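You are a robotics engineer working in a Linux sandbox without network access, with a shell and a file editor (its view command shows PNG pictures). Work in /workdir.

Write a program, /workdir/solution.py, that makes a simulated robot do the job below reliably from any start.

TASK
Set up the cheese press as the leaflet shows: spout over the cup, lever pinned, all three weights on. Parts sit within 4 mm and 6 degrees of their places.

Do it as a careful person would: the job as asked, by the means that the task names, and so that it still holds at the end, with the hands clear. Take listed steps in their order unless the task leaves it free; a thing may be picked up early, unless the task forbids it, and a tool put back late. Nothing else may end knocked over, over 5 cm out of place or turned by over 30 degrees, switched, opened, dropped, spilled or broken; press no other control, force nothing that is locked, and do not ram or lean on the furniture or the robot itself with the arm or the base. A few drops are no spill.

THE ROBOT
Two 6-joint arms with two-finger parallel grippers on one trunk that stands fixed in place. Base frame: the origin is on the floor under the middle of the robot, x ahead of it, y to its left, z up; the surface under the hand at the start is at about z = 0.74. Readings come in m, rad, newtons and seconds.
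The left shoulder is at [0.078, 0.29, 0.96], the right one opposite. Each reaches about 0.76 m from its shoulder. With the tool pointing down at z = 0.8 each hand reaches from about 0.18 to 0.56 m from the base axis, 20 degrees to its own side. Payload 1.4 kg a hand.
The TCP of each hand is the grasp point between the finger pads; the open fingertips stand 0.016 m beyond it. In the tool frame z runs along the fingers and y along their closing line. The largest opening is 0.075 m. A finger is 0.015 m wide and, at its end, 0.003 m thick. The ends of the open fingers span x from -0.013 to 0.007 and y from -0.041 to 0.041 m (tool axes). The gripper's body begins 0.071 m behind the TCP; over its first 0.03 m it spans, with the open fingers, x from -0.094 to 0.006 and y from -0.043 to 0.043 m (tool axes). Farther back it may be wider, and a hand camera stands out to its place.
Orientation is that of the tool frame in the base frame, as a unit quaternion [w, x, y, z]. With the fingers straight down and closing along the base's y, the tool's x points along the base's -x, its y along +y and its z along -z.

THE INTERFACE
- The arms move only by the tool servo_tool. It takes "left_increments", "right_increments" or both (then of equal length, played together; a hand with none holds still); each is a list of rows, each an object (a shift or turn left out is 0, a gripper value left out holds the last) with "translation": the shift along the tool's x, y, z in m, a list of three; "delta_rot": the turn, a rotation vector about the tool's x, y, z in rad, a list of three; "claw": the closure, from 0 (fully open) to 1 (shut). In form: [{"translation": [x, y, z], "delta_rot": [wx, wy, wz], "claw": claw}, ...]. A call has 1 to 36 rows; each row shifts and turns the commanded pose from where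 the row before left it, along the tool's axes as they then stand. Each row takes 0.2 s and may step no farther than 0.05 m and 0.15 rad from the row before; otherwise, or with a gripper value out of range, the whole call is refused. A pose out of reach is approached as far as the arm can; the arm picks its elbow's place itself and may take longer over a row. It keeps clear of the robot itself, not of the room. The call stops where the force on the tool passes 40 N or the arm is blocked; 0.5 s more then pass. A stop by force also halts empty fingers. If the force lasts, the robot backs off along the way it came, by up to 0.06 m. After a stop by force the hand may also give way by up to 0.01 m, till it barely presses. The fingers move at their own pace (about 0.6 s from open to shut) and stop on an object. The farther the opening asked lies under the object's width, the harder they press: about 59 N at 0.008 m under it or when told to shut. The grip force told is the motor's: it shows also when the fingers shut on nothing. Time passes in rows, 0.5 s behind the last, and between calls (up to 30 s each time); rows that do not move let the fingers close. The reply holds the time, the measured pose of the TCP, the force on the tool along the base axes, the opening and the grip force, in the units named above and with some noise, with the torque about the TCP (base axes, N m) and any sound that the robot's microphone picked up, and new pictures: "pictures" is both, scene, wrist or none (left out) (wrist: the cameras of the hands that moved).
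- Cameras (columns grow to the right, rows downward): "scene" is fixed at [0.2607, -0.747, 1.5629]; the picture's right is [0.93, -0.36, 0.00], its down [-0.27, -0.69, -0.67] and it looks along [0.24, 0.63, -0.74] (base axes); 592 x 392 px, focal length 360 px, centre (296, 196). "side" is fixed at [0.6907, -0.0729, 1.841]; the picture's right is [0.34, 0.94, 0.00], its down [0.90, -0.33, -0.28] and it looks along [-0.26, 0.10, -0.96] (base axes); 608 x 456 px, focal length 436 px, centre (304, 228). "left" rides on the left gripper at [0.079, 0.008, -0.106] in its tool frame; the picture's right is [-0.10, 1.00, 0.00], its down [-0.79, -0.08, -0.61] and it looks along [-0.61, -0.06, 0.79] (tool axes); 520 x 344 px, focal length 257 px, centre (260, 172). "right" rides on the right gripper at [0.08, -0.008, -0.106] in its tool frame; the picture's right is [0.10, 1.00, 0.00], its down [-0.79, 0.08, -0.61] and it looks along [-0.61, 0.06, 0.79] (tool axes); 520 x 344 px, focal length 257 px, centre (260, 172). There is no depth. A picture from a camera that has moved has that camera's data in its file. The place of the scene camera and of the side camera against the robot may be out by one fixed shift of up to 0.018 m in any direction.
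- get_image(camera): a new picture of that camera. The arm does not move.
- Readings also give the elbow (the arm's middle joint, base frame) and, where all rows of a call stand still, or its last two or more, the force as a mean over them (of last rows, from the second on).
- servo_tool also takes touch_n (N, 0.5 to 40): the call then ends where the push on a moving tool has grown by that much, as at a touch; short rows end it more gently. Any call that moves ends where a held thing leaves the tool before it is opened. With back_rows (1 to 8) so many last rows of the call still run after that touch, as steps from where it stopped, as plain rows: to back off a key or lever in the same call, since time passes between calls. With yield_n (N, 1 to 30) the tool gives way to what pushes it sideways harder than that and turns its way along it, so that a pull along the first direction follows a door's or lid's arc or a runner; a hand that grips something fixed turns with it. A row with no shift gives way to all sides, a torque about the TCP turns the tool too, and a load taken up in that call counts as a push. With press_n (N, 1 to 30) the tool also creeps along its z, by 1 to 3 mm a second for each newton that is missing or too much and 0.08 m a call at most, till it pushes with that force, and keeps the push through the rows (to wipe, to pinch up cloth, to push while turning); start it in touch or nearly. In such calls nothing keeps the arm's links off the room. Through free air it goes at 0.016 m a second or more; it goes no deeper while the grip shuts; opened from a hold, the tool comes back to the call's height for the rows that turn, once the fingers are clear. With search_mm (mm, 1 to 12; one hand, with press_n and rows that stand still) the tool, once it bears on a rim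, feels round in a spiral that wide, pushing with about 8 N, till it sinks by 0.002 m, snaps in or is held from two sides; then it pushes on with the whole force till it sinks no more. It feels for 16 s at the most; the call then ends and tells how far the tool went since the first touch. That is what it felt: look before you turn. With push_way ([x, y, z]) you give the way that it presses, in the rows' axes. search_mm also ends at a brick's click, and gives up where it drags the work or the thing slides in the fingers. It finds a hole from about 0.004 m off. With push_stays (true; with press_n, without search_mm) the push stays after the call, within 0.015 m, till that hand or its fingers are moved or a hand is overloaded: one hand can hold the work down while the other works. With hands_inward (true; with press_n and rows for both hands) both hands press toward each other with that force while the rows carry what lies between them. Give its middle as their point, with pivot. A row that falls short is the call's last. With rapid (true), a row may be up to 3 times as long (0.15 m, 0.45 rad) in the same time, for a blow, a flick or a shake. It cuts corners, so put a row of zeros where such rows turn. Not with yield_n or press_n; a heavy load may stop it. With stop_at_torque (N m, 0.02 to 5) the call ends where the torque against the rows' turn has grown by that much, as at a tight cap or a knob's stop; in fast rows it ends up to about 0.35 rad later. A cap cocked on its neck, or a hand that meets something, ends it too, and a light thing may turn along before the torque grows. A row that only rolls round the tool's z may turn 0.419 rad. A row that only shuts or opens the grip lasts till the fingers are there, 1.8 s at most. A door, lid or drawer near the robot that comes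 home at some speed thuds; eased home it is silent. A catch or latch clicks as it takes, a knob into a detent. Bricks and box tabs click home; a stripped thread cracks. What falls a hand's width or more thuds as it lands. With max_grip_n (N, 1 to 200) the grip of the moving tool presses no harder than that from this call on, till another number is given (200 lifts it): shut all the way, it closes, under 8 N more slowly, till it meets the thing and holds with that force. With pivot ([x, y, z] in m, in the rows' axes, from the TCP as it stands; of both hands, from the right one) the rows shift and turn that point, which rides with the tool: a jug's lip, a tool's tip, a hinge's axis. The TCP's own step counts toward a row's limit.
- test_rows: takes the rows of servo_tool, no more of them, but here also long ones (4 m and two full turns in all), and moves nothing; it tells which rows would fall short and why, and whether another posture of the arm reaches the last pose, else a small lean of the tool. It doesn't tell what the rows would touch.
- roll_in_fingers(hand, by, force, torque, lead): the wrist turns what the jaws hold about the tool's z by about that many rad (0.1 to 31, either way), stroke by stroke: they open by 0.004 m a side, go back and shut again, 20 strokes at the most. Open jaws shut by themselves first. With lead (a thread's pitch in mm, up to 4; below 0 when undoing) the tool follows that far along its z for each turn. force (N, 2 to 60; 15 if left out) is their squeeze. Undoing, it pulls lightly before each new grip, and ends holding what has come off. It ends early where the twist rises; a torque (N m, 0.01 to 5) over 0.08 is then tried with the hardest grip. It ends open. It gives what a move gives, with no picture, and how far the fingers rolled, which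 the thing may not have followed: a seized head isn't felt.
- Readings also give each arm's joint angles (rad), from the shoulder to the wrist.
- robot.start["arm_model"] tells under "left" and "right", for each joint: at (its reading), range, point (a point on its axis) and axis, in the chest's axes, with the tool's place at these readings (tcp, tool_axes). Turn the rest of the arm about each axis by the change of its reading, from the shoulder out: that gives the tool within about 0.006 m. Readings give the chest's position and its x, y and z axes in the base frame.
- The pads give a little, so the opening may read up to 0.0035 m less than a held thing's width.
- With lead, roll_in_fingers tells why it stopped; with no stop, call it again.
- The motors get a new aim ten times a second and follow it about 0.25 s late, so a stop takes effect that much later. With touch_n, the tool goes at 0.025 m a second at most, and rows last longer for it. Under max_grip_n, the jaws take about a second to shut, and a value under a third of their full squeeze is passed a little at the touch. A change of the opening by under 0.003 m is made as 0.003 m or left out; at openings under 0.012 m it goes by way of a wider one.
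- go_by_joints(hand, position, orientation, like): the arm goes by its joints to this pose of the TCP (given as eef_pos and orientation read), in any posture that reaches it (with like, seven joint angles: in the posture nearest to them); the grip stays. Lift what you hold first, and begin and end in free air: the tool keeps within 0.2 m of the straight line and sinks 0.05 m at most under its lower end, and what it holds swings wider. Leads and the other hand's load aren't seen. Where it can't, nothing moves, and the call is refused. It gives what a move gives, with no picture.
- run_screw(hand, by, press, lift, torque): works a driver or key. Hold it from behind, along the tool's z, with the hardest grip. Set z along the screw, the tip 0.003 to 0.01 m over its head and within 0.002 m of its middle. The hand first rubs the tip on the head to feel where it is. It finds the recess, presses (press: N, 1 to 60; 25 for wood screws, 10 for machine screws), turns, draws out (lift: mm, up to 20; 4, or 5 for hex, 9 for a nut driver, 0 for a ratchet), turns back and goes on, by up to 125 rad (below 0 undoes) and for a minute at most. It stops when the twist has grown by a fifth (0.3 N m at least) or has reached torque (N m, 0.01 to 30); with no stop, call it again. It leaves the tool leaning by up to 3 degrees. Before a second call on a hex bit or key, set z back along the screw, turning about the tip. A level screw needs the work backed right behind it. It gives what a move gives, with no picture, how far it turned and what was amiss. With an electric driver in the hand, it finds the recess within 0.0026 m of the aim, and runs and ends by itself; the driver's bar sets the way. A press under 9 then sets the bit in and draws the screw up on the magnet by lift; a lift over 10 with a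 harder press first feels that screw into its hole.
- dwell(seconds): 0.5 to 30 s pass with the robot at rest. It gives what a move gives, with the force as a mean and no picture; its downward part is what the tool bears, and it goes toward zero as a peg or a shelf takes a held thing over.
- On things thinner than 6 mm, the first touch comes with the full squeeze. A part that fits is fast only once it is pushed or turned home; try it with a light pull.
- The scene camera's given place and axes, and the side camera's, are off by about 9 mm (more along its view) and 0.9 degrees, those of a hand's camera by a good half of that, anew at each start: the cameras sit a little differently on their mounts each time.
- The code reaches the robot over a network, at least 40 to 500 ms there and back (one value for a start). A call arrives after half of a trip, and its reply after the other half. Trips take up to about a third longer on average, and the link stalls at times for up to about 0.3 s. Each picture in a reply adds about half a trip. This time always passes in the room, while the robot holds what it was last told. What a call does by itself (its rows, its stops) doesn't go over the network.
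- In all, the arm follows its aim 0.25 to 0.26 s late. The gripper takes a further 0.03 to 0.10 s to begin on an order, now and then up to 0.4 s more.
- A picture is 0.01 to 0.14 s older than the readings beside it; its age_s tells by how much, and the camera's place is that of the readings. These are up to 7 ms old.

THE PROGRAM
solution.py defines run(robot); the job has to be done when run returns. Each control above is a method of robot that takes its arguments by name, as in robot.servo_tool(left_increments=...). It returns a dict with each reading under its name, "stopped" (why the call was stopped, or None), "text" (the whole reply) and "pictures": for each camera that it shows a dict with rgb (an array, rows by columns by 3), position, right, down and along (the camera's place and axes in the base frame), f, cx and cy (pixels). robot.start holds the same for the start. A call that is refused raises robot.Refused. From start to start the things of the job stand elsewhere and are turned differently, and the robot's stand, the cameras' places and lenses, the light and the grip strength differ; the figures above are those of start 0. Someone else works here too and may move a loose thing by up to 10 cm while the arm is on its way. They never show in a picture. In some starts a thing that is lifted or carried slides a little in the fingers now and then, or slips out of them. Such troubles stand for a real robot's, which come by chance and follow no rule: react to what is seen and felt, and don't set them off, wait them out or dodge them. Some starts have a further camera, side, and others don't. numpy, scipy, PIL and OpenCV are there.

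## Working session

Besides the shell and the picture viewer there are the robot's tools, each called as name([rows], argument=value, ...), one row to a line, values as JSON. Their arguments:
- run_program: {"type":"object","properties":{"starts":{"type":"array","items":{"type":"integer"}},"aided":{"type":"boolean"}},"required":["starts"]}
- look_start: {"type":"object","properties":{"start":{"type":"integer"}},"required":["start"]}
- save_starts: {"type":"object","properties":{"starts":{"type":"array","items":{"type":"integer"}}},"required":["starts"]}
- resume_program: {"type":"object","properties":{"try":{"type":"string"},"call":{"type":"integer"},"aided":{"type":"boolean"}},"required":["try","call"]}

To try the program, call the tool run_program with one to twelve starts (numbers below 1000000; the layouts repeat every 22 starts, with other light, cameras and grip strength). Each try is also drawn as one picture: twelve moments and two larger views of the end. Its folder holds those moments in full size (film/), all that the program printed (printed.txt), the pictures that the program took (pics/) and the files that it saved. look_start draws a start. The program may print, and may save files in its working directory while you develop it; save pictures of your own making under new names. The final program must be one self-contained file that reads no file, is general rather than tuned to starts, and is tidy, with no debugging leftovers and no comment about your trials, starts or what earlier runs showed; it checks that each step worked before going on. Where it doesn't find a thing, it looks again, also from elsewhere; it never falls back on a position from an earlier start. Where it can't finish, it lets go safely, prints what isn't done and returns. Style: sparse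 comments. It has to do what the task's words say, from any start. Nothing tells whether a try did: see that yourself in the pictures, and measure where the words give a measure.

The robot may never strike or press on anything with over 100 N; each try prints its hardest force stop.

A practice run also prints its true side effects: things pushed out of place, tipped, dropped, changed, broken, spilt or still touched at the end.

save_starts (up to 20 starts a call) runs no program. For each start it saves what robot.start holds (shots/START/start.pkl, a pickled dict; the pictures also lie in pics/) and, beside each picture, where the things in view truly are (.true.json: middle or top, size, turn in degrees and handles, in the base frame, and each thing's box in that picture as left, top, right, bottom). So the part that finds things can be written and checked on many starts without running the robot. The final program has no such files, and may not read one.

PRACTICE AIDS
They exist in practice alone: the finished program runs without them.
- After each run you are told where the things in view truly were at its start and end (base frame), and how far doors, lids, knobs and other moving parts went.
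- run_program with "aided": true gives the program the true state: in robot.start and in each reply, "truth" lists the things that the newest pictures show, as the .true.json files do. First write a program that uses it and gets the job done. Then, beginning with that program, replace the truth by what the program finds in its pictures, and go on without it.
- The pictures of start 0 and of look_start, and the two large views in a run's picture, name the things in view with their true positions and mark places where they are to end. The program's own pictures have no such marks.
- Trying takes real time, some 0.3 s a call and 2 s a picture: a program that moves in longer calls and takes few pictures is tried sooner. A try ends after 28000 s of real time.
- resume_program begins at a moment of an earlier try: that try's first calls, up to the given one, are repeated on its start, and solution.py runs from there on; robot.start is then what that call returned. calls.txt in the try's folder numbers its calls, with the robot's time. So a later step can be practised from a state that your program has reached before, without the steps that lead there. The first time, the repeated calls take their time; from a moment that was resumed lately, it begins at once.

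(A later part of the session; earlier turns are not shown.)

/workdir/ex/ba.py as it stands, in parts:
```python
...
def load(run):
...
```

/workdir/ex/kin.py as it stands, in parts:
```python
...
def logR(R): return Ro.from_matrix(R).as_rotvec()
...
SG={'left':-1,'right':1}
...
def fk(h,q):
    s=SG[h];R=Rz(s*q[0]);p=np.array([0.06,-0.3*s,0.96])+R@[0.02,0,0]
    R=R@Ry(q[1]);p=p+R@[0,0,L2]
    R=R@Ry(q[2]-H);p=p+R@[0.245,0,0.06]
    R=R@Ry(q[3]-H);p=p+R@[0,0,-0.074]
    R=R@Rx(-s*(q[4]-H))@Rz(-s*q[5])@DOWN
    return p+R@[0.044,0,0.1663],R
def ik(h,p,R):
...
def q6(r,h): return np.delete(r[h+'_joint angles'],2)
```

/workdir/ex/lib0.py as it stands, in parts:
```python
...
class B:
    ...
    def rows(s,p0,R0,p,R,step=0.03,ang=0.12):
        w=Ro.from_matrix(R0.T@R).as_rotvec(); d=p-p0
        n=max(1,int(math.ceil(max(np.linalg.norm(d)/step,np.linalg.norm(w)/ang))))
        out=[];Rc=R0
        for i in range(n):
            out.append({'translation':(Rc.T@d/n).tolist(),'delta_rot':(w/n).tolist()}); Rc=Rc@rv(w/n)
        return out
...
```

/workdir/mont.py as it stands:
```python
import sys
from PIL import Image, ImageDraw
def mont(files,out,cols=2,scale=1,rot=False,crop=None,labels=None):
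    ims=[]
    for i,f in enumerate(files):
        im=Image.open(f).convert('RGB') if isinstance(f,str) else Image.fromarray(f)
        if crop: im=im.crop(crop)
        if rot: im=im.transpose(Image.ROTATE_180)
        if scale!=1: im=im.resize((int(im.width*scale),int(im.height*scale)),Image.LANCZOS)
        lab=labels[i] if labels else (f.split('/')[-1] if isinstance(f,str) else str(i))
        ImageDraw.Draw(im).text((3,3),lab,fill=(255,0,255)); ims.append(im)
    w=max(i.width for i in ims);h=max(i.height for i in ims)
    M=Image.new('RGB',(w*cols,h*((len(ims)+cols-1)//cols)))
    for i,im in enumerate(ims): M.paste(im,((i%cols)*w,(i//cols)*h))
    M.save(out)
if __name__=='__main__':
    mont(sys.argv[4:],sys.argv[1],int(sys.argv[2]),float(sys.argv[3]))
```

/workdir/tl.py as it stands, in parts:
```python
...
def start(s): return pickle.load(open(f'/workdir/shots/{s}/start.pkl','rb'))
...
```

View /workdir/v/m0.png

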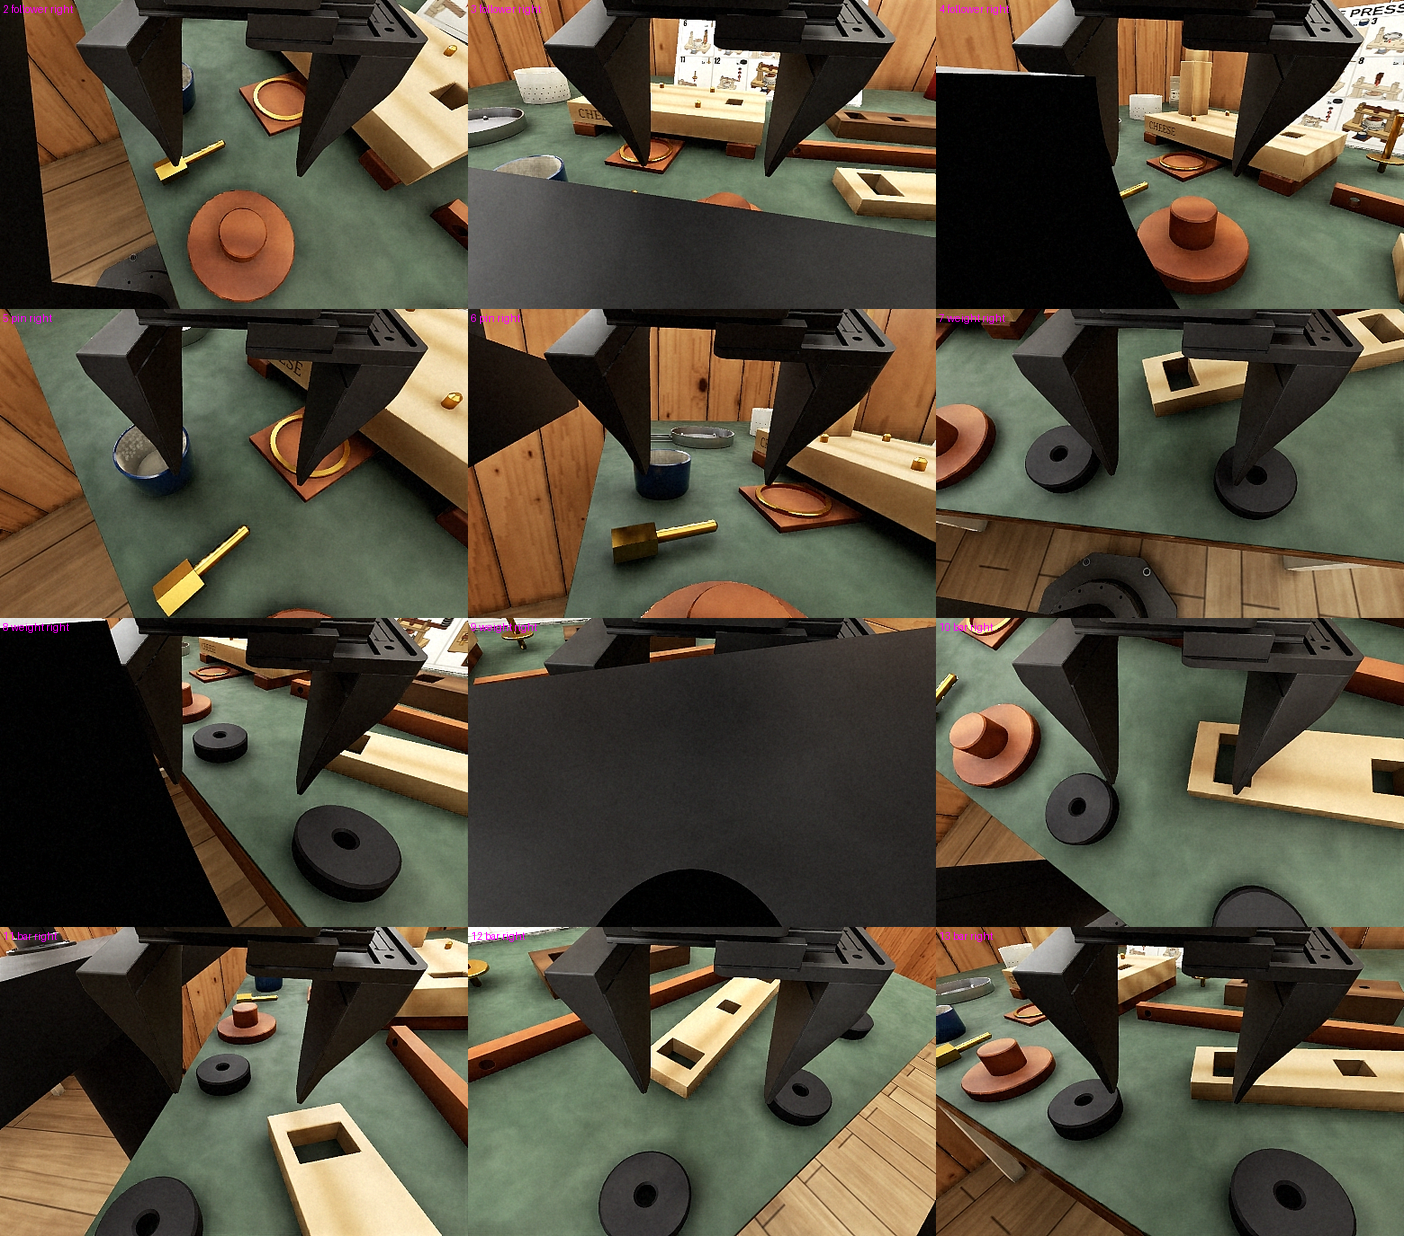

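```bash
cd /workdir; df -h . | tail -1; python - <<'E'
import pickle,numpy as np,sys,tl,json,glob
sys.path.insert(0,'ex')
from kin import *
np.set_printoptions(precision=1,suppress=True,linewidth=170)
for s in (0,5,14):
    L=pickle.load(open(f'runs/005_start{s}/log.pkl','rb'))
    for h in ('right','left'):
        prev=None;rows=[]
        for i,(t,r) in enumerate(L):
            if 'cmd' not in r: continue
            c=ik(h,*r['cmd'][h]);q=q6(r,h)
            if prev is not None and np.abs(c-prev).max()>1e-6: rows.append((t,(c-prev)*1e3,(c-q)*1e3))
            prev=c
        R=[x for x in rows if x[0]=='rand']
        D=np.array([x[1] for x in R]);E=np.array([x[2] for x in R])
        print(s,h,'pos',np.array([np.median(E[D[:,j]>20,j]) for j in range(6)]),'neg',np.array([np.median(E[D[:,j]<-20,j]) for j in range(6)]),'sd',np.array([np.std(E[D[:,j]>20,j]) for j in range(6)]))
        if s==0 and h=='right':
            for x in rows:
                if x[0]=='small': print(x[1],x[2])
for s in (0,1,5,22,31,1000,1003):
    st=tl.start(s);print(s,st.get('chest position'),[ (k,p['f']) for k,p in st['pictures'].items()],st['left_eef_pos'],st['right_eef_pos'])
    for h in SG:
        p=st['pictures'][h];P,R=fk(h,q6(st,h));print('   ',R.T@(np.array(p['position'])-P)*1e3,np.degrees(logR(R.T@np.c_[p['right'],p['down'],p['along']])))
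E
```

```text
/dev/vda        252G  2.0G   80G   3% /
0 right pos [1.4 9.  3.5 4.4 4.2 2.2] neg [-4.6 -4.9 -9.1 -2.1 -5.  -4.4] sd [1.6 5.1 5.  4.7 1.5 0.6]
[ 141.7 -399.1  689.1 -460.   316.4  822.3] [ 2.4 -5.6  3.5 -5.5  8.1  9.4]
[-1.7  2.9 -3.8  0.8 -0.8 -1.5] [ 0.7 -2.6 -2.3  0.3  1.3  0.9]
[-1.7  3.  -3.9  0.8 -0.8 -1.5] [-1.  -0.7 -4.2  1.1  0.4  0.5]
[-3.4  5.9 -7.8  1.6 -1.7 -3. ] [ -2.4   5.3 -11.9   2.7  -1.3  -2.5]
[ 1.7 -3.   3.9 -0.8  0.8  1.5] [-0.7  3.3 -8.   1.9 -0.4 -1. ]
[ 1.7 -3.   3.9 -0.8  0.8  1.5] [ 1.   0.3 -4.2  1.1  0.4  0.5]
[ 1.7 -3.   3.9 -0.8  0.8  1.5] [ 0.7 -2.6 -2.3  0.3  1.3  0.9]
[ 5.2 -8.8 11.4 -2.3  2.6  4.5] [ 0.8 -2.4 -0.9  1.   0.8 -0.5]
[ 1.9  2.7 -3.5  1.   1.   1.7] [ 0.8 -1.7 -4.4  2.   1.8  1.1]
[ 1.9  2.7 -3.5  1.   1.   1.7] [ 1.7  1.  -5.9  3.   2.7  1.8]
[ 3.8  5.4 -7.1  2.   1.9  3.3] [  1.5   6.4 -10.    4.    0.6   3.2]
[-1.9 -2.7  3.6 -1.  -0.9 -1.7] [-0.4  3.7 -6.5  4.   1.7  1.5]
[-1.9 -2.7  3.6 -1.  -0.9 -1.7] [-0.3  1.  -0.9  3.   0.7 -0.2]
[-1.9 -2.7  3.5 -1.  -1.  -1.7] [-0.2  0.3 -1.4  2.  -0.2 -1.9]
[-5.8 -8.  10.5 -2.9 -2.9 -5.1] [-3.  -2.8 -4.9  3.1 -3.1 -3.9]
[ 0.  0. -4.  4.  0.  0.] [-3.  -2.7 -8.9  5.1 -3.1 -3.9]
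[ 0.  0. -4.  4.  0.  0.] [ -3.    1.3 -12.9   9.1  -3.1  -3.9]
[ 0.   0.1 -8.1  8.   0.   0. ] [ -3.    1.4 -21.   12.   -3.1  -3.9]
[ 0.  -0.1  4.1 -4.   0.   0. ] [ -3.    1.4 -16.9   8.   -3.1  -3.9]
[ 0.  -0.1  4.  -4.   0.   0. ] [ -3.    1.3 -12.9   4.1  -3.1  -3.9]
[ 0. -0.  4. -4.  0.  0.] [-3.  -0.7 -8.9  0.1 -3.1 -3.9]
[  0.   -0.   11.9 -11.9   0.    0. ] [-3.   1.2 -1.9  0.2 -3.1 -3.9]
0 left pos [3.3 4.9 7.2 4.2 4.6 3.2] neg [-2.3 -9.8 -4.3 -4.1 -6.8 -3.3] sd [1.8 3.3 6.2 3.4 3.1 3.4]
5 right pos [1.6 8.  3.6 2.4 3.9 3.3] neg [-2.2 -9.6 -4.6 -3.1 -4.9 -4.8] sd [2.8 3.9 4.5 4.  2.  3. ]
5 left pos [ 1.8 10.7 -2.8  9.1  2.7  5.9] neg [ -3.4  -3.4 -12.8  -1.6  -2.2  -3.8] sd [1.5 4.3 4.8 5.8 2.1 3.2]
14 right pos [ 2.4 11.1 -2.8  9.9  4.6  2.8] neg [-2.7 -4.  -8.1  0.3 -4.  -5.2] sd [2.9 4.4 3.1 4.  2.1 2.1]
14 left pos [2.  6.5 3.8 3.  4.3 3.3] neg [-1.6 -6.8 -3.3 -7.1 -4.2 -4.9] sd [1.7 5.2 7.  6.6 1.2 2. ]
0 [-0.0, -0.0003, 0.9599] [('scene', 359.5), ('right', 257.3), ('left', 257.3), ('side', 436.4)] [0.2998, 0.1453, 0.985] [0.2597, -0.0797, 0.9842]
    [  79.6    8.3 -106.5] [-28.5 -31.4  91.8]
    [  79.    -6.8 -106.1] [-30.6 -27.7  81.2]
1 [-0.0001, 0.0001, 0.96] [('scene', 538.5), ('right', 257.3), ('left', 257.3), ('side', 626.4)] [0.3389, 0.2049, 0.9844] [0.2881, -0.4235, 0.9828]
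    [  79.4    8.1 -106.5] [-28.5 -31.3  91.8]
    [  79.6   -7.3 -106.4] [-30.6 -27.6  81.1]
5 [-0.0001, -0.0001, 0.9598] [('scene', 426.8), ('right', 257.3), ('left', 257.3), ('side', 389.2)] [0.2945, 0.409, 0.9823] [0.3214, -0.2288, 0.9846]
    [  79.4    7.7 -106.3] [-28.5 -31.4  91.8]
    [  79.2   -8.1 -106.3] [-30.6 -27.7  81.1]
22 [0.0, 0.0002, 0.9601] [('scene', 376.1), ('right', 257.3), ('left', 257.3), ('side', 459.6)] [0.2921, 0.1635, 0.9848] [0.3045, -0.1325, 0.9844]
    [  74.9    7.4 -100.6] [-28.5 -31.5  91.7]
    [  79.7   -7.4 -106.5] [-30.6 -27.8  81.1]
31 [0.0001, 0.0, 0.96] [('scene', 507.8), ('right', 257.3), ('left', 257.3), ('side', 551.7)] [0.2968, 0.1487, 1.0288] [0.2813, -0.4364, 0.9822]
    [  79.6    7.5 -106.4] [-28.5 -31.5  91.8]
    [  80.1   -8.2 -106.6] [-30.6 -27.8  81.2]
1000 [0.0001, 0.0002, 0.96] [('scene', 510.1), ('right', 257.3), ('left', 257.3), ('side', 472.7)] [0.2878, 0.1712, 0.985] [0.2796, -0.436, 0.9846]
    [  79.4    8.  -106.6] [-28.4 -31.4  91.8]
    [  78.9   -7.8 -106.3] [-30.5 -27.8  81.1]
1003 [0.0, -0.0001, 0.96] [('scene', 339.9), ('right', 257.3), ('left', 257.3), ('side', 626.4)] [0.3134, 0.1129, 0.9847] [0.2455, -0.4812, 0.9827]
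    [  79.4    7.9 -106.7] [-28.3 -31.3  91.7]
    [  79.1   -7.3 -106.1] [-30.5 -27.7  81.1]
```

```bash
cd /workdir; python - <<'E'
import json,glob
print(list(json.load(open('shots/0/pics/000_side.true.json')).keys()))
d=json.load(open('shots/0/pics/000_side.true.json'))
for k in d:
    if k!='things': print(k,d[k])
print(d['things'][0])
E
cat runs/004_start0/printed.txt | tail -5 | cut -c1-1500; python mont.py v/m0.png 4 0.62 shots/{1,2,3,4,6,9,11,13,15,16,17,18}/pics/000_side.png
```

```text
['time_s', 'things']
time_s 0.0
{'name': 'cheese press base', 'centre': [0.456, 0.08, 0.844], 'size': [0.27, 0.233, 0.208], 'yaw': -93.0, 'tilt': 0, 'foot_top_z': [0.74, 0.948], 'box': [280, 198, 401, 299]}
48 fix left err mm [-1.1 -0.9 -2.1] deg [0.3 0.2 0.3] None F [-0.7, -0.7, -0.2] t 154.6 []
unreachable base left [0.4483236  0.10039367 0.99253401] None
49 base left err mm [-0.2 -0.  -3.8] deg [ 0.1 -0.   0. ] None F [-1.0, 0.7, -0.2] t 156.2 []
50 base left err mm [ 0.  -1.4 -5.2] deg [0.  0.4 0.1] None F [-3.2, 1.7, -3.0] t 160.0 []
51 base left err mm [-0.6 -1.8 -3.3] deg [0.3 0.2 0.3] None F [0.4, -0.7, -0.6] t 163.0 []
```

View /workdir/v/m0.png

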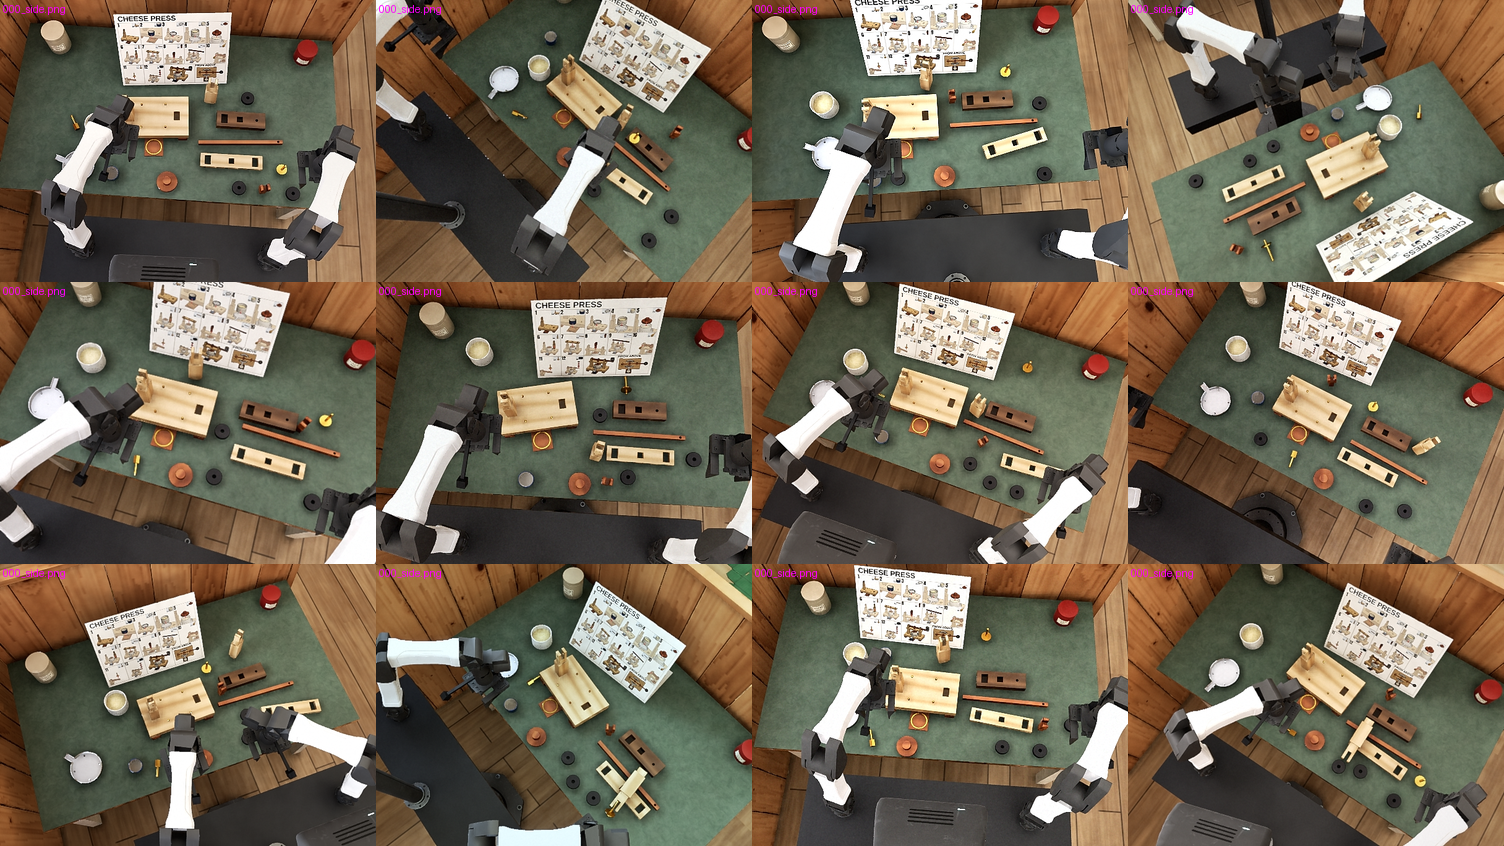

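```bash
cd /workdir; python - <<'E'
import pickle,numpy as np,sys,tl,json,glob
sys.path.insert(0,'ex')
from kin import *
np.set_printoptions(precision=2,suppress=True,linewidth=170)
def jac(h,q):
    p,R=fk(h,q);J=np.zeros((6,6))
    for j in range(6):
        d=q.copy();d[j]+=1e-6;p1,R1=fk(h,d);J[:3,j]=(p1-p)/1e-6;J[3:,j]=logR(R1@R.T)/1e-6
    return J
for s in (0,5,14):
    L=pickle.load(open(f'runs/005_start{s}/log.pkl','rb'))
    for h in ('right','left'):
        E=[];Tq=[]
        for i,(t,r) in enumerate(L):
            if 'cmd' not in r: continue
            c=ik(h,*r['cmd'][h]);q=q6(r,h)
            if t in('rand','small') and h in r['pictures']:
                E.append(c-q);Tq.append(jac(h,q).T@np.r_[r[h+'_contact_force'],r[h+'_ft_torque']])
        E=np.array(E);Tq=np.array(Tq)
        f=[np.polyfit(E[:,j],Tq[:,j],1) for j in range(6)]
        print(s,h,'K',np.array([x[0] for x in f]),'off',np.array([x[1] for x in f]),'res',np.array([np.std(Tq[:,j]-np.polyval(f[j],E[:,j])) for j in range(6)]))
print(L[20][1]['text'])
E
```

```text
0 right K [-51.03  29.41 -26.63  22.93   9.88  -6.09] off [-0.03  0.11 -0.08 -0.   -0.01 -0.01] res [0.21 0.4  0.81 0.66 0.07 0.05]
0 left K [-18.9   22.59 -44.26  38.11   0.86  -3.05] off [-0.02  0.19  0.24  0.13  0.   -0.01] res [0.2  0.28 0.45 0.3  0.1  0.04]
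5 right K [-26.85   8.54 -38.65  25.39   1.96  -4.27] off [-0.04  0.07 -0.01 -0.03  0.01 -0.  ] res [0.19 0.36 0.67 0.49 0.08 0.04]
5 left K [-59.28  15.52 -23.2   -1.06  13.05  -3.98] off [ 0.05  0.   -0.06 -0.   -0.04 -0.  ] res [0.29 0.45 0.83 0.63 0.11 0.05]
14 right K [ -2.07  18.88 -56.82  44.89  -0.97  -7.78] off [-0.02 -0.01 -0.36 -0.2  -0.   -0.  ] res [0.21 0.34 0.59 0.53 0.08 0.04]
14 left K [ -1.84  36.35 -22.29  31.42  -0.33  -0.45] off [ 0.07  0.03  0.04  0.12 -0.03 -0.  ] res [0.3  0.36 0.8  0.62 0.09 0.05]
clock: 42.9
left_eef_pos: [0.2991, 0.418, 0.9905]
left_orientation: [0.084, -0.172, 0.981, 0.017]
left_contact_force: [-1.0, 0.2, -0.1]
left_ft_torque: [-0.01, 0.02, 0.02]
left_width: 0.0751
left_finger_force: 0.0
left_joint angles: [-0.45, -0.01, 0.0, 1.778, 1.204, 1.557, -0.099]
left_elbow: [0.076, 0.307, 1.2239]
right_eef_pos: [0.47, -0.1124, 0.9926]
right_orientation: [0.114, -0.542, 0.831, -0.048]
right_contact_force: [-0.3, -0.6, 0.4]
right_ft_torque: [0.06, 0.06, -0.03]
right_width: 0.0751
right_finger_force: 0.0
right_joint angles: [0.518, 0.67, 0.0, 0.881, 1.354, 1.653, -0.649]
right_elbow: [0.2198, -0.209, 1.1671]
right joints allow a turn about the tool's z of: [2.793, -1.396]
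chest position: [-0.0, 0.0001, 0.9597]
chest axes: [[1.0, 0.0, 0.0], [0.0, 1.0, 0.0], [0.0, 0.0, 1.0]]
```

```bash
cd /workdir; ls runs/004_start0/pics | head; du -sh runs/004_start0/*; cat runs/004_start0/pics/002_right.json; echo
cat > src/a_geometry.py <<'E'
"""Assembles the cheese press with two arms, guided by the hand cameras."""
import itertools
import math

import cv2
import numpy as np
from scipy.ndimage import distance_transform_edt
from scipy.spatial import ConvexHull
from scipy.spatial.transform import Rotation

MM = 1e-3
DEG = math.pi / 180
TABLE = 0.74
UP = np.array([0.0, 0.0, 1.0])
EYE = np.eye(4)
norm = np.linalg.norm


class Trouble(Exception):
    """A step did not work out."""


# ---------------------------------------------------------------- geometry

def rot(axis, angle):
    """Poses that turn about a coordinate axis; angle may be an array."""
    angle = np.asarray(angle, float)
    T = np.zeros(angle.shape + (4, 4))
    a, b = (axis + 1) % 3, (axis + 2) % 3
    T[..., axis, axis] = T[..., 3, 3] = 1
    T[..., a, a] = T[..., b, b] = np.cos(angle)
    T[..., b, a] = np.sin(angle)
    T[..., a, b] = -T[..., b, a]
    return T


def pose(p=(0, 0, 0), R=None):
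    p = np.asarray(p, float)
    R = np.eye(3) if R is None else R
    T = np.zeros(np.broadcast_shapes(p.shape[:-1], R.shape[:-2]) + (4, 4))
    T[..., :3, :3], T[..., :3, 3], T[..., 3, 3] = R, p, 1
    return T


def shift(x=0.0, y=0.0, z=0.0):
    return pose((x * MM, y * MM, z * MM))


def inv(T):
    R = np.swapaxes(T[..., :3, :3], -1, -2)
    return pose(-(R @ T[..., :3, 3:])[..., 0], R)


def apply(T, P):
    if T.ndim == 2:
        return P @ T[:3, :3].T + T[:3, 3]
    return P @ np.swapaxes(T[..., :3, :3], -1, -2) + T[..., None, :3, 3]


def nudge(twist):
    twist = np.asarray(twist, float)
    return pose(twist[..., :3], Rotation.from_rotvec(twist[..., 3:].copy()).as_matrix())


def twist_of(T):
    return np.concatenate([T[..., :3, 3], Rotation.from_matrix(T[..., :3, :3].copy()).as_rotvec()], -1)


def turn_of(T):
    return np.arccos(np.clip((T[..., 0, 0] + T[..., 1, 1] + T[..., 2, 2] - 1) / 2, -1, 1))


def skew(v):
    K = np.zeros(np.shape(v)[:-1] + (3, 3))
    K[..., 0, 1], K[..., 0, 2], K[..., 1, 2] = -v[..., 2], v[..., 1], -v[..., 0]
    return K - np.swapaxes(K, -1, -2)


def adjoint(T):
    A = np.zeros((6, 6))
    A[:3, :3] = A[3:, 3:] = T[:3, :3]
    A[:3, 3:] = skew(T[:3, 3]) @ T[:3, :3]
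    return A


def unit(v):
    return v / (norm(v, axis=-1, keepdims=True) + 1e-12)


def grid(*axes):
    return np.stack(np.meshgrid(*axes, indexing='ij'), -1).reshape(-1, len(axes)).astype(float)


def between(A, B, n):
    """Poses on the straight way from A to B, without A."""
    return A @ nudge(np.outer(np.arange(1, n + 1) / n, twist_of(inv(A) @ B)))


# -------------------------------------------------------------- kinematics

HALF = math.pi / 2
LOW = np.array([-2.583, -1.536, 0.24, -1.536, 0.035, -2.059])
HIGH = np.array([3.019, 2.059, 3.054, 1.536, 3.107, 2.059])
UPPER, FORE, BEND, DROP = 0.264, math.hypot(0.245, 0.06), math.atan2(0.245, 0.06), 0.074
DOWN = rot(1, math.pi)
FLANGE = DOWN @ shift(44, 0, 166.3)


def heading(yaw, pitch, roll=0.0):
    """A tool pointing down, pitched forward and yawed, then rolled about its fingers; in degrees."""
    return rot(2, yaw * DEG) @ rot(1, -pitch * DEG) @ DOWN @ rot(2, roll * DEG)


def chain(side, q):
    """The six link frames and the tool frame."""
    q = np.moveaxis(np.asarray(q, float), -1, 0)
    steps = [(shift(60, -300 * side, 960), rot(2, side * q[0])), (shift(20), rot(1, q[1])),
             (shift(z=264), rot(1, q[2] - HALF)), (shift(245, 0, 60), rot(1, q[3] - HALF)),
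             (shift(z=-74), rot(0, -side * (q[4] - HALF))), (EYE, rot(2, -side * q[5]))]
    frames, T = [], EYE
    for offset, turn in steps:
        T = T @ offset @ turn
        frames.append(T)
    return frames + [T @ FLANGE]


def joints_for(side, T):
    """Inverse kinematics; NaN where the pose is too far away."""
    W = T @ inv(FLANGE)
    w = W[..., :3, 3] - [0.06, -0.3 * side, 0.96]
    azimuth = np.arctan2(w[..., 1], w[..., 0])
    M = rot(2, -azimuth)[..., :3, :3] @ W[..., :3, :3]
    sway = np.arcsin(np.clip(-M[..., 1, 2], -1, 1))
    pitch = np.arctan2(M[..., 0, 2], M[..., 2, 2])
    roll = np.arctan2(M[..., 1, 0], M[..., 1, 1])
    r = np.hypot(w[..., 0], w[..., 1]) - 0.02 + DROP * np.sin(pitch)
    z = w[..., 2] + DROP * np.cos(pitch)
    k = (r * r + z * z - UPPER ** 2 - FORE ** 2) / (2 * UPPER * FORE)
    k = np.where(np.abs(k) < 1, k, np.nan)
    fold = np.arccos(k)
    shoulder = np.arctan2(r, z) - np.arctan2(FORE * np.sin(fold), UPPER + FORE * k)
    elbow = fold - BEND + HALF
    return np.stack([side * azimuth, shoulder, elbow, pitch - shoulder - elbow + math.pi,
                     HALF - side * sway, -side * roll], -1)


def jacobian(side, frames):
    """Twist of the tool, in its own frame, for each joint."""
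    J = np.zeros((6, 6))
    back = inv(frames[6])
    for j, (axis, sign) in enumerate(zip((2, 1, 1, 1, 0, 2), (side, 1, 1, 1, -side, -side))):
        J[:, j] = sign * adjoint(back @ frames[j])[:, 3 + axis]
    return J


def slack(q):
    """Distance from the nearest joint limit, the stretched elbow or the wrist's singularity."""
    room = np.minimum(q - LOW, HIGH - q) - [0, 0, 0.1, 0, 0.2, 0]
    return np.nan_to_num(room.min(-1), nan=-1.0)

E
python - <<'E'
import sys
sys.path.insert(0,'/workdir/ex')
import kin
exec(open('/workdir/src/a_geometry.py').read())
q=np.array([0.3,0.4,1.2,0.5,1.3,-0.7])
for h,s in kin.SG.items():
    T=chain(s,q)[6];p,R=kin.fk(h,q);print(np.abs(T[:3,3]-p).max(),np.abs(T[:3,:3]-R).max(),joints_for(s,T)-q)
    J=jacobian(s,chain(s,q));Jn=np.stack([twist_of(inv(T)@chain(s,q+1e-6*np.eye(6)[j])[6])/1e-6 for j in range(6)],1);print(np.abs(J-Jn).max())
import time
Q=q+np.random.randn(100000,6)*.2
t=time.time();T=chain(1,Q)[6];t1=time.time();joints_for(1,T);print(t1-t,time.time()-t1)
E
```

```text
000_left.json
000_left.png
000_right.json
000_right.png
000_scene.json
000_scene.png
000_side.json
000_side.png
002_right.json
002_right.png
4.0K	runs/004_start0/calls.txt
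3.9M	runs/004_start0/film
1.9M	runs/004_start0/film.png
23M	runs/004_start0/log.pkl
13M	runs/004_start0/pics
8.0K	runs/004_start0/printed.txt
8.0K	runs/004_start0/solution.py
{"position": [0.2489, -0.0559, 0.9356], "right": [-0.8548, 0.5185, 0.0173], "down": [0.4651, 0.7512, 0.4683], "along": [0.2298, 0.4084, -0.8834], "f": 257.3, "cx": 260.0, "cy": 172.0, "age_s": 0.021}
2.7755575615628914e-17 1.1102230246251565e-16 [-5.55111512e-17 -2.77555756e-16 -2.22044605e-16  8.88178420e-16
 -2.22044605e-16  0.00000000e+00]
2.3566557630361196e-07
2.7755575615628914e-17 1.1102230246251565e-16 [-5.55111512e-17 -2.77555756e-16 -2.22044605e-16  8.88178420e-16
 -2.22044605e-16  0.00000000e+00]
2.3566557630361196e-07
0.2442023754119873 0.04016852378845215
```

```bash
cd /workdir; python - <<'E'
import pickle,numpy as np
from mont import mont
L=pickle.load(open('runs/004_start0/log.pkl','rb'))
ims=[];labs=[]
for i in (14,15,16,18,21,24,29,33,37,41,44,47):
    t,r=L[i]
    for k,p in r.get('pictures',{}).items():
        if k in('left','right'): ims.append(p['rgb']);labs.append(f'{i} {t} {k}')
mont(ims,'v/m0.png',3,1,rot=True,labels=labs)
E
```

```text
(no output)
```

View /workdir/v/m0.png

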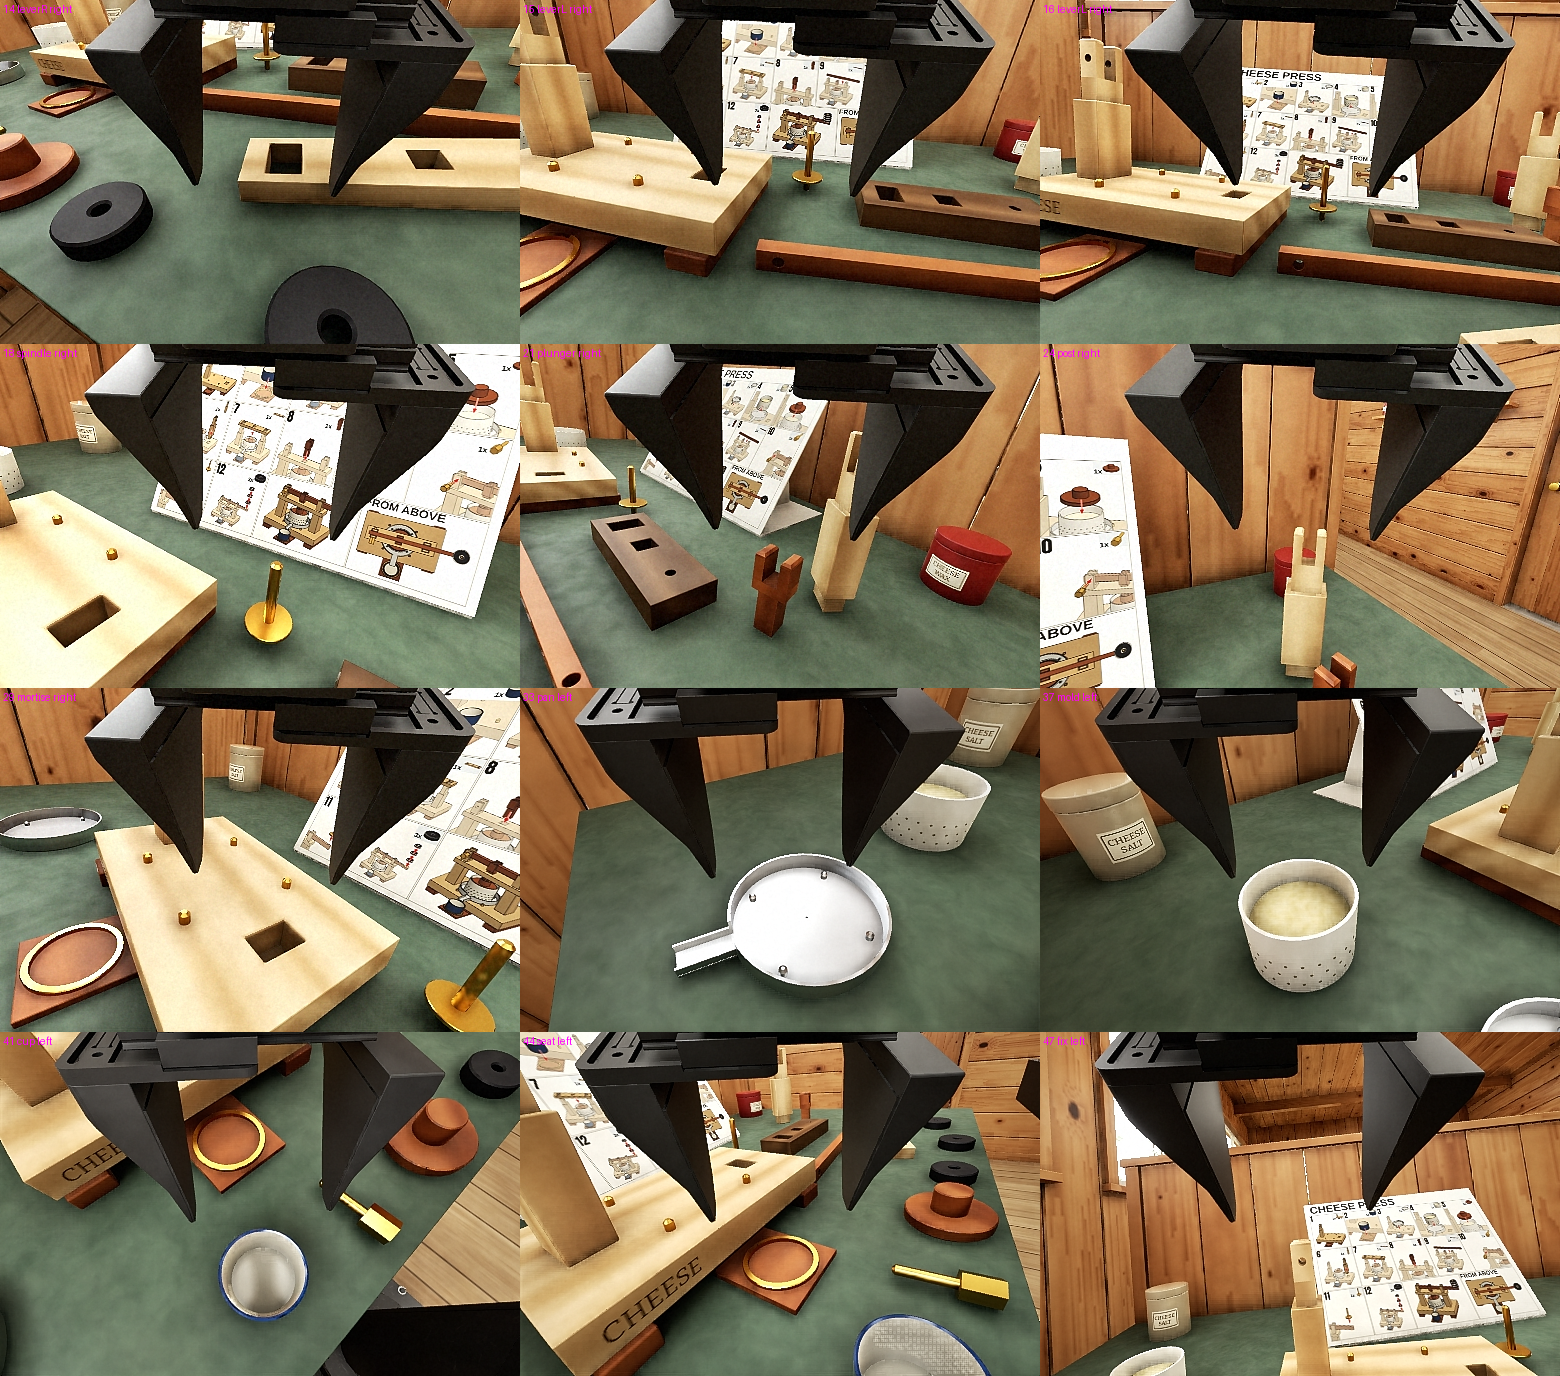

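```bash
cd /workdir; cat > src/b_shapes.py <<'E'

# ------------------------------------------------------------ shapes, in mm

GREEN, PALE, RED, BRASS, BLACK, WHITE, BLUE, DARK, HIDDEN = range(9)
STEP = 2.5 * MM
ALONG_Y = rot(0, -HALF)


def stations(a, b):
    n = max(2, int(norm(b - a) / STEP))
    return a + np.outer((np.arange(n) + 0.5) / n, b - a)


def edge_rows(P, *vectors):
    """Edge samples: point, tangent and the normals of the two faces that meet there."""
    return np.stack(np.broadcast_arrays(P, *vectors), 1)


class Block:
    """A convex solid; without a tint it is cut out of the others."""

    def __init__(self, corners, tint=None):
        self.corners, self.tint = np.asarray(corners, float) * MM, tint
        planes = ConvexHull(self.corners).equations
        planes = planes[np.unique(planes.round(6) + 0.0, axis=0, return_index=True)[1]]
        self.normals, self.offsets = planes[:, :3], planes[:, 3]

    def depth(self, P):
        return (self.normals @ P.T + self.offsets[:, None]).max(0)

    def span(self, P, D, grow):
        rate = self.normals @ D.T
        rate[np.abs(rate) < 1e-9] = 1e-9
        t = (grow - self.offsets[:, None] - self.normals @ P.T) / rate
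        return np.where(rate < 0, t, -9).max(0), np.where(rate > 0, t, 9).min(0)

    def edges(self):
        on = np.abs(self.corners @ self.normals.T + self.offsets) < 1e-6
        for a, b in itertools.combinations(range(len(self.normals)), 2):
            ends = self.corners[on[:, a] & on[:, b]]
            if len(ends) > 1:
                yield edge_rows(stations(ends[0], ends[-1]), unit(ends[-1] - ends[0]),
                                self.normals[a], self.normals[b])

    def outline(self, eye):
        return []


class Round:
    """A convex solid of revolution with the profile [(radius, height), ...]."""

    def __init__(self, profile, tint=None, at=EYE):
        self.profile, self.tint, self.at, self.back = np.array(profile, float) * MM, tint, at, inv(at)
        run = unit(np.diff(self.profile, axis=0))
        self.normals = np.r_[[[0, -1]], np.c_[run[:, 1], -run[:, 0]], [[0, 1]]]
        self.offsets = -(self.normals * np.r_[self.profile[:1], self.profile]).sum(1)
        r = self.profile[:, 0].max()
        self.corners = apply(at, grid((-r, r), (-r, r), self.profile[[0, -1], 1]))

    def depth(self, P):
        Q = apply(self.back, P)
        return (self.normals @ [np.hypot(Q[:, 0], Q[:, 1]), Q[:, 2]] + self.offsets[:, None]).max(0)

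    def span(self, P, D, grow):
        Q, D = apply(self.back, P), D @ self.at[:3, :3]
        radius = (self.profile[:, 0].max() if self.tint is None else self.profile[:, 0].min()) + grow
        a = (D[:, :2] ** 2).sum(1) + 1e-12
        b = (Q[:, :2] * D[:, :2]).sum(1)
        square = b * b - a * ((Q[:, :2] ** 2).sum(1) - radius ** 2)
        root = np.sqrt(np.maximum(square, 0))
        rise = np.where(np.abs(D[:, 2]) < 1e-9, 1e-9, D[:, 2])
        u, v = (self.profile[0, 1] - grow - Q[:, 2]) / rise, (self.profile[-1, 1] + grow - Q[:, 2]) / rise
        return (np.where(square > 0, np.maximum((-b - root) / a, np.minimum(u, v)), 9),
                np.minimum((root - b) / a, np.maximum(u, v)))

    def placed(self, rows):
        rows = rows @ self.at[:3, :3].T
        rows[:, 0] += self.at[:3, 3]
        return rows

    def edges(self):
        for (r, z), below, above in zip(self.profile, self.normals, self.normals[1:]):
            angle = np.linspace(0, 2 * math.pi, max(14, int(2 * math.pi * r / STEP)), endpoint=False)
            out = rot(2, angle)[:, :3, 0]
            yield self.placed(edge_rows(r * out + z * UP, np.cross(UP, out),
                                        below[0] * out + below[1] * UP, above[0] * out + above[1] * UP))

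    def outline(self, eye):
        e = apply(self.back, eye)
        for (r0, z0), (r1, z1), (nr, nz) in zip(self.profile, self.profile[1:], self.normals[1:]):
            cos = (nr * r0 + nz * (z0 - e[2])) / (nr * math.hypot(e[0], e[1]) + 1e-9)
            if abs(cos) < 1 and z1 - z0 > 2.5 * MM:
                for sign in (-1, 1):
                    angle = math.atan2(e[1], e[0]) + sign * math.acos(cos)
                    out = np.array([math.cos(angle), math.sin(angle), 0])
                    a, b, n = r0 * out + z0 * UP, r1 * out + z1 * UP, nr * out + nz * UP
                    yield self.placed(edge_rows(stations(a, b), unit(b - a), n, n))


def extent(v):
    return (-v, v) if np.isscalar(v) else v


def box(x, y, z, tint=None, bevel=0.0):
    x, y, z = extent(x), extent(y), extent(z)
    if not bevel:
        return Block(grid(x, y, z), tint)
    top = grid((x[0] + bevel, x[1] - bevel), (y[0] + bevel, y[1] - bevel), z[1:])
    return Block(np.r_[grid(x, y, (z[0], z[1] - bevel)), top], tint)


def rod(radius, z, tint=None, at=EYE, bevel=(0, 0)):
    (z0, z1), (b0, b1) = extent(z), bevel
    profile = [(radius - b0, z0)] * bool(b0) + [(radius, z0 + b0), (radius, z1 - b1)] + [(radius - b1, z1)] * bool(b1)
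    return Round(profile, tint, at)


class Shape:
    """Solids less cuts, with their true edges and points in and around them."""

    def __init__(self, *pieces):
        self.solids = [p for p in pieces if p.tint is not None]
        self.cuts = [p for p in pieces if p.tint is None]
        corners = np.concatenate([p.corners for p in self.solids])
        self.low, self.high = corners.min(0), corners.max(0)
        self.middle, self.radius = (self.low + self.high) / 2, norm(self.high - self.low) / 2
        self.find_edges(pieces)
        self.scatter()

    def depth(self, P):
        d = np.minimum.reduce([p.depth(P) for p in self.solids])
        for cut in self.cuts:
            d = np.maximum(d, np.where(d > -1e-5, d, -cut.depth(P)))
        return d

    def distance(self, P):
        d = np.minimum.reduce([p.depth(P) for p in self.solids])
        for cut in self.cuts:
            d = np.maximum(d, cut.wall(P))
        return d

    def find_edges(self, pieces):
        E = np.concatenate([rows for p in pieces for rows in p.edges()])
        E = E[np.sort(np.unique(np.round(E[:, 0] / 2e-4 + 0.123), axis=0, return_index=True)[1])]
        signs = grid((-1, 1), (-1, 1))
        probes = E[:, 0, None] + 1e-4 * signs @ np.linalg.pinv(E[:, 2:]).transpose(0, 2, 1)
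        inside = (self.depth(probes.reshape(-1, 3)) < 0).reshape(-1, 4)
        convex, concave = inside.sum(1) == 1, inside.sum(1) == 3
        E[:, 2:] *= np.where(convex[:, None], -signs[inside.argmax(1)], signs[inside.argmin(1)])[:, :, None]
        self.edges, self.convex = E[convex | concave], convex[convex | concave]
        self.sharp = (self.edges[:, 2] * self.edges[:, 3]).sum(1) < 0.5

    def scatter(self):
        random = np.random.default_rng(0)
        P = random.uniform(self.low - 8 * MM, self.high + 8 * MM, (30000, 3))
        d = self.depth(P)
        self.skin = P[(d < -0.3 * MM) & (d > -3 * MM)][:600]
        self.tints = np.array([p.tint for p in self.solids])[np.argmin([p.depth(self.skin) for p in self.solids], 0)]
        self.halo = P[(d > 4.5 * MM) & (d < 8 * MM)][:300]
        self.centre = P[d < 0].mean(0)
        P = np.r_[self.edges[self.convex, 0], self.skin]
        self.probes = P[np.unique(np.round(P / max(5 * MM, self.radius / 14)), axis=0, return_index=True)[1]]

    def hides(self, P, eye, grow=-0.2 * MM):
        """Whether the shape stands between each point and the eye."""
        length = norm(eye - P, axis=1)
        D = (eye - P) / length[:, None]
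        spans = np.array([p.span(P, D, grow) for p in self.solids])
        enter, leave = np.maximum(spans[:, 0], 1.5 * MM), np.minimum(spans[:, 1], length)
        hit = leave > enter
        for cut in self.cuts:
            a, b = cut.span(P, D, 0.2 * MM)
            hit &= (a > enter + 1e-4) | (b < leave - 1e-4)
        return hit.any(0)

    def features(self, eye):
        """Edge samples that face the eye: rows, how much each counts, and which are on the outline."""
        facing = (self.edges[:, 2:] * unit(eye - self.edges[:, :1])).sum(2)
        rim = self.convex & (facing[:, 0] * facing[:, 1] < 0)
        crease = self.sharp & (facing.min(1) > 0.12)
        weight = np.where(rim, 1.0, np.where(self.convex, 0.6, 0.25))
        use = rim | crease
        curved = [rows for p in self.solids for rows in p.outline(eye)]
        rows = np.concatenate([self.edges[use]] + curved)
        more = len(rows) - use.sum()
        return rows, np.r_[weight[use], np.ones(more)], np.r_[rim[use], np.ones(more, bool)]

E
```

```text
(no output)
```

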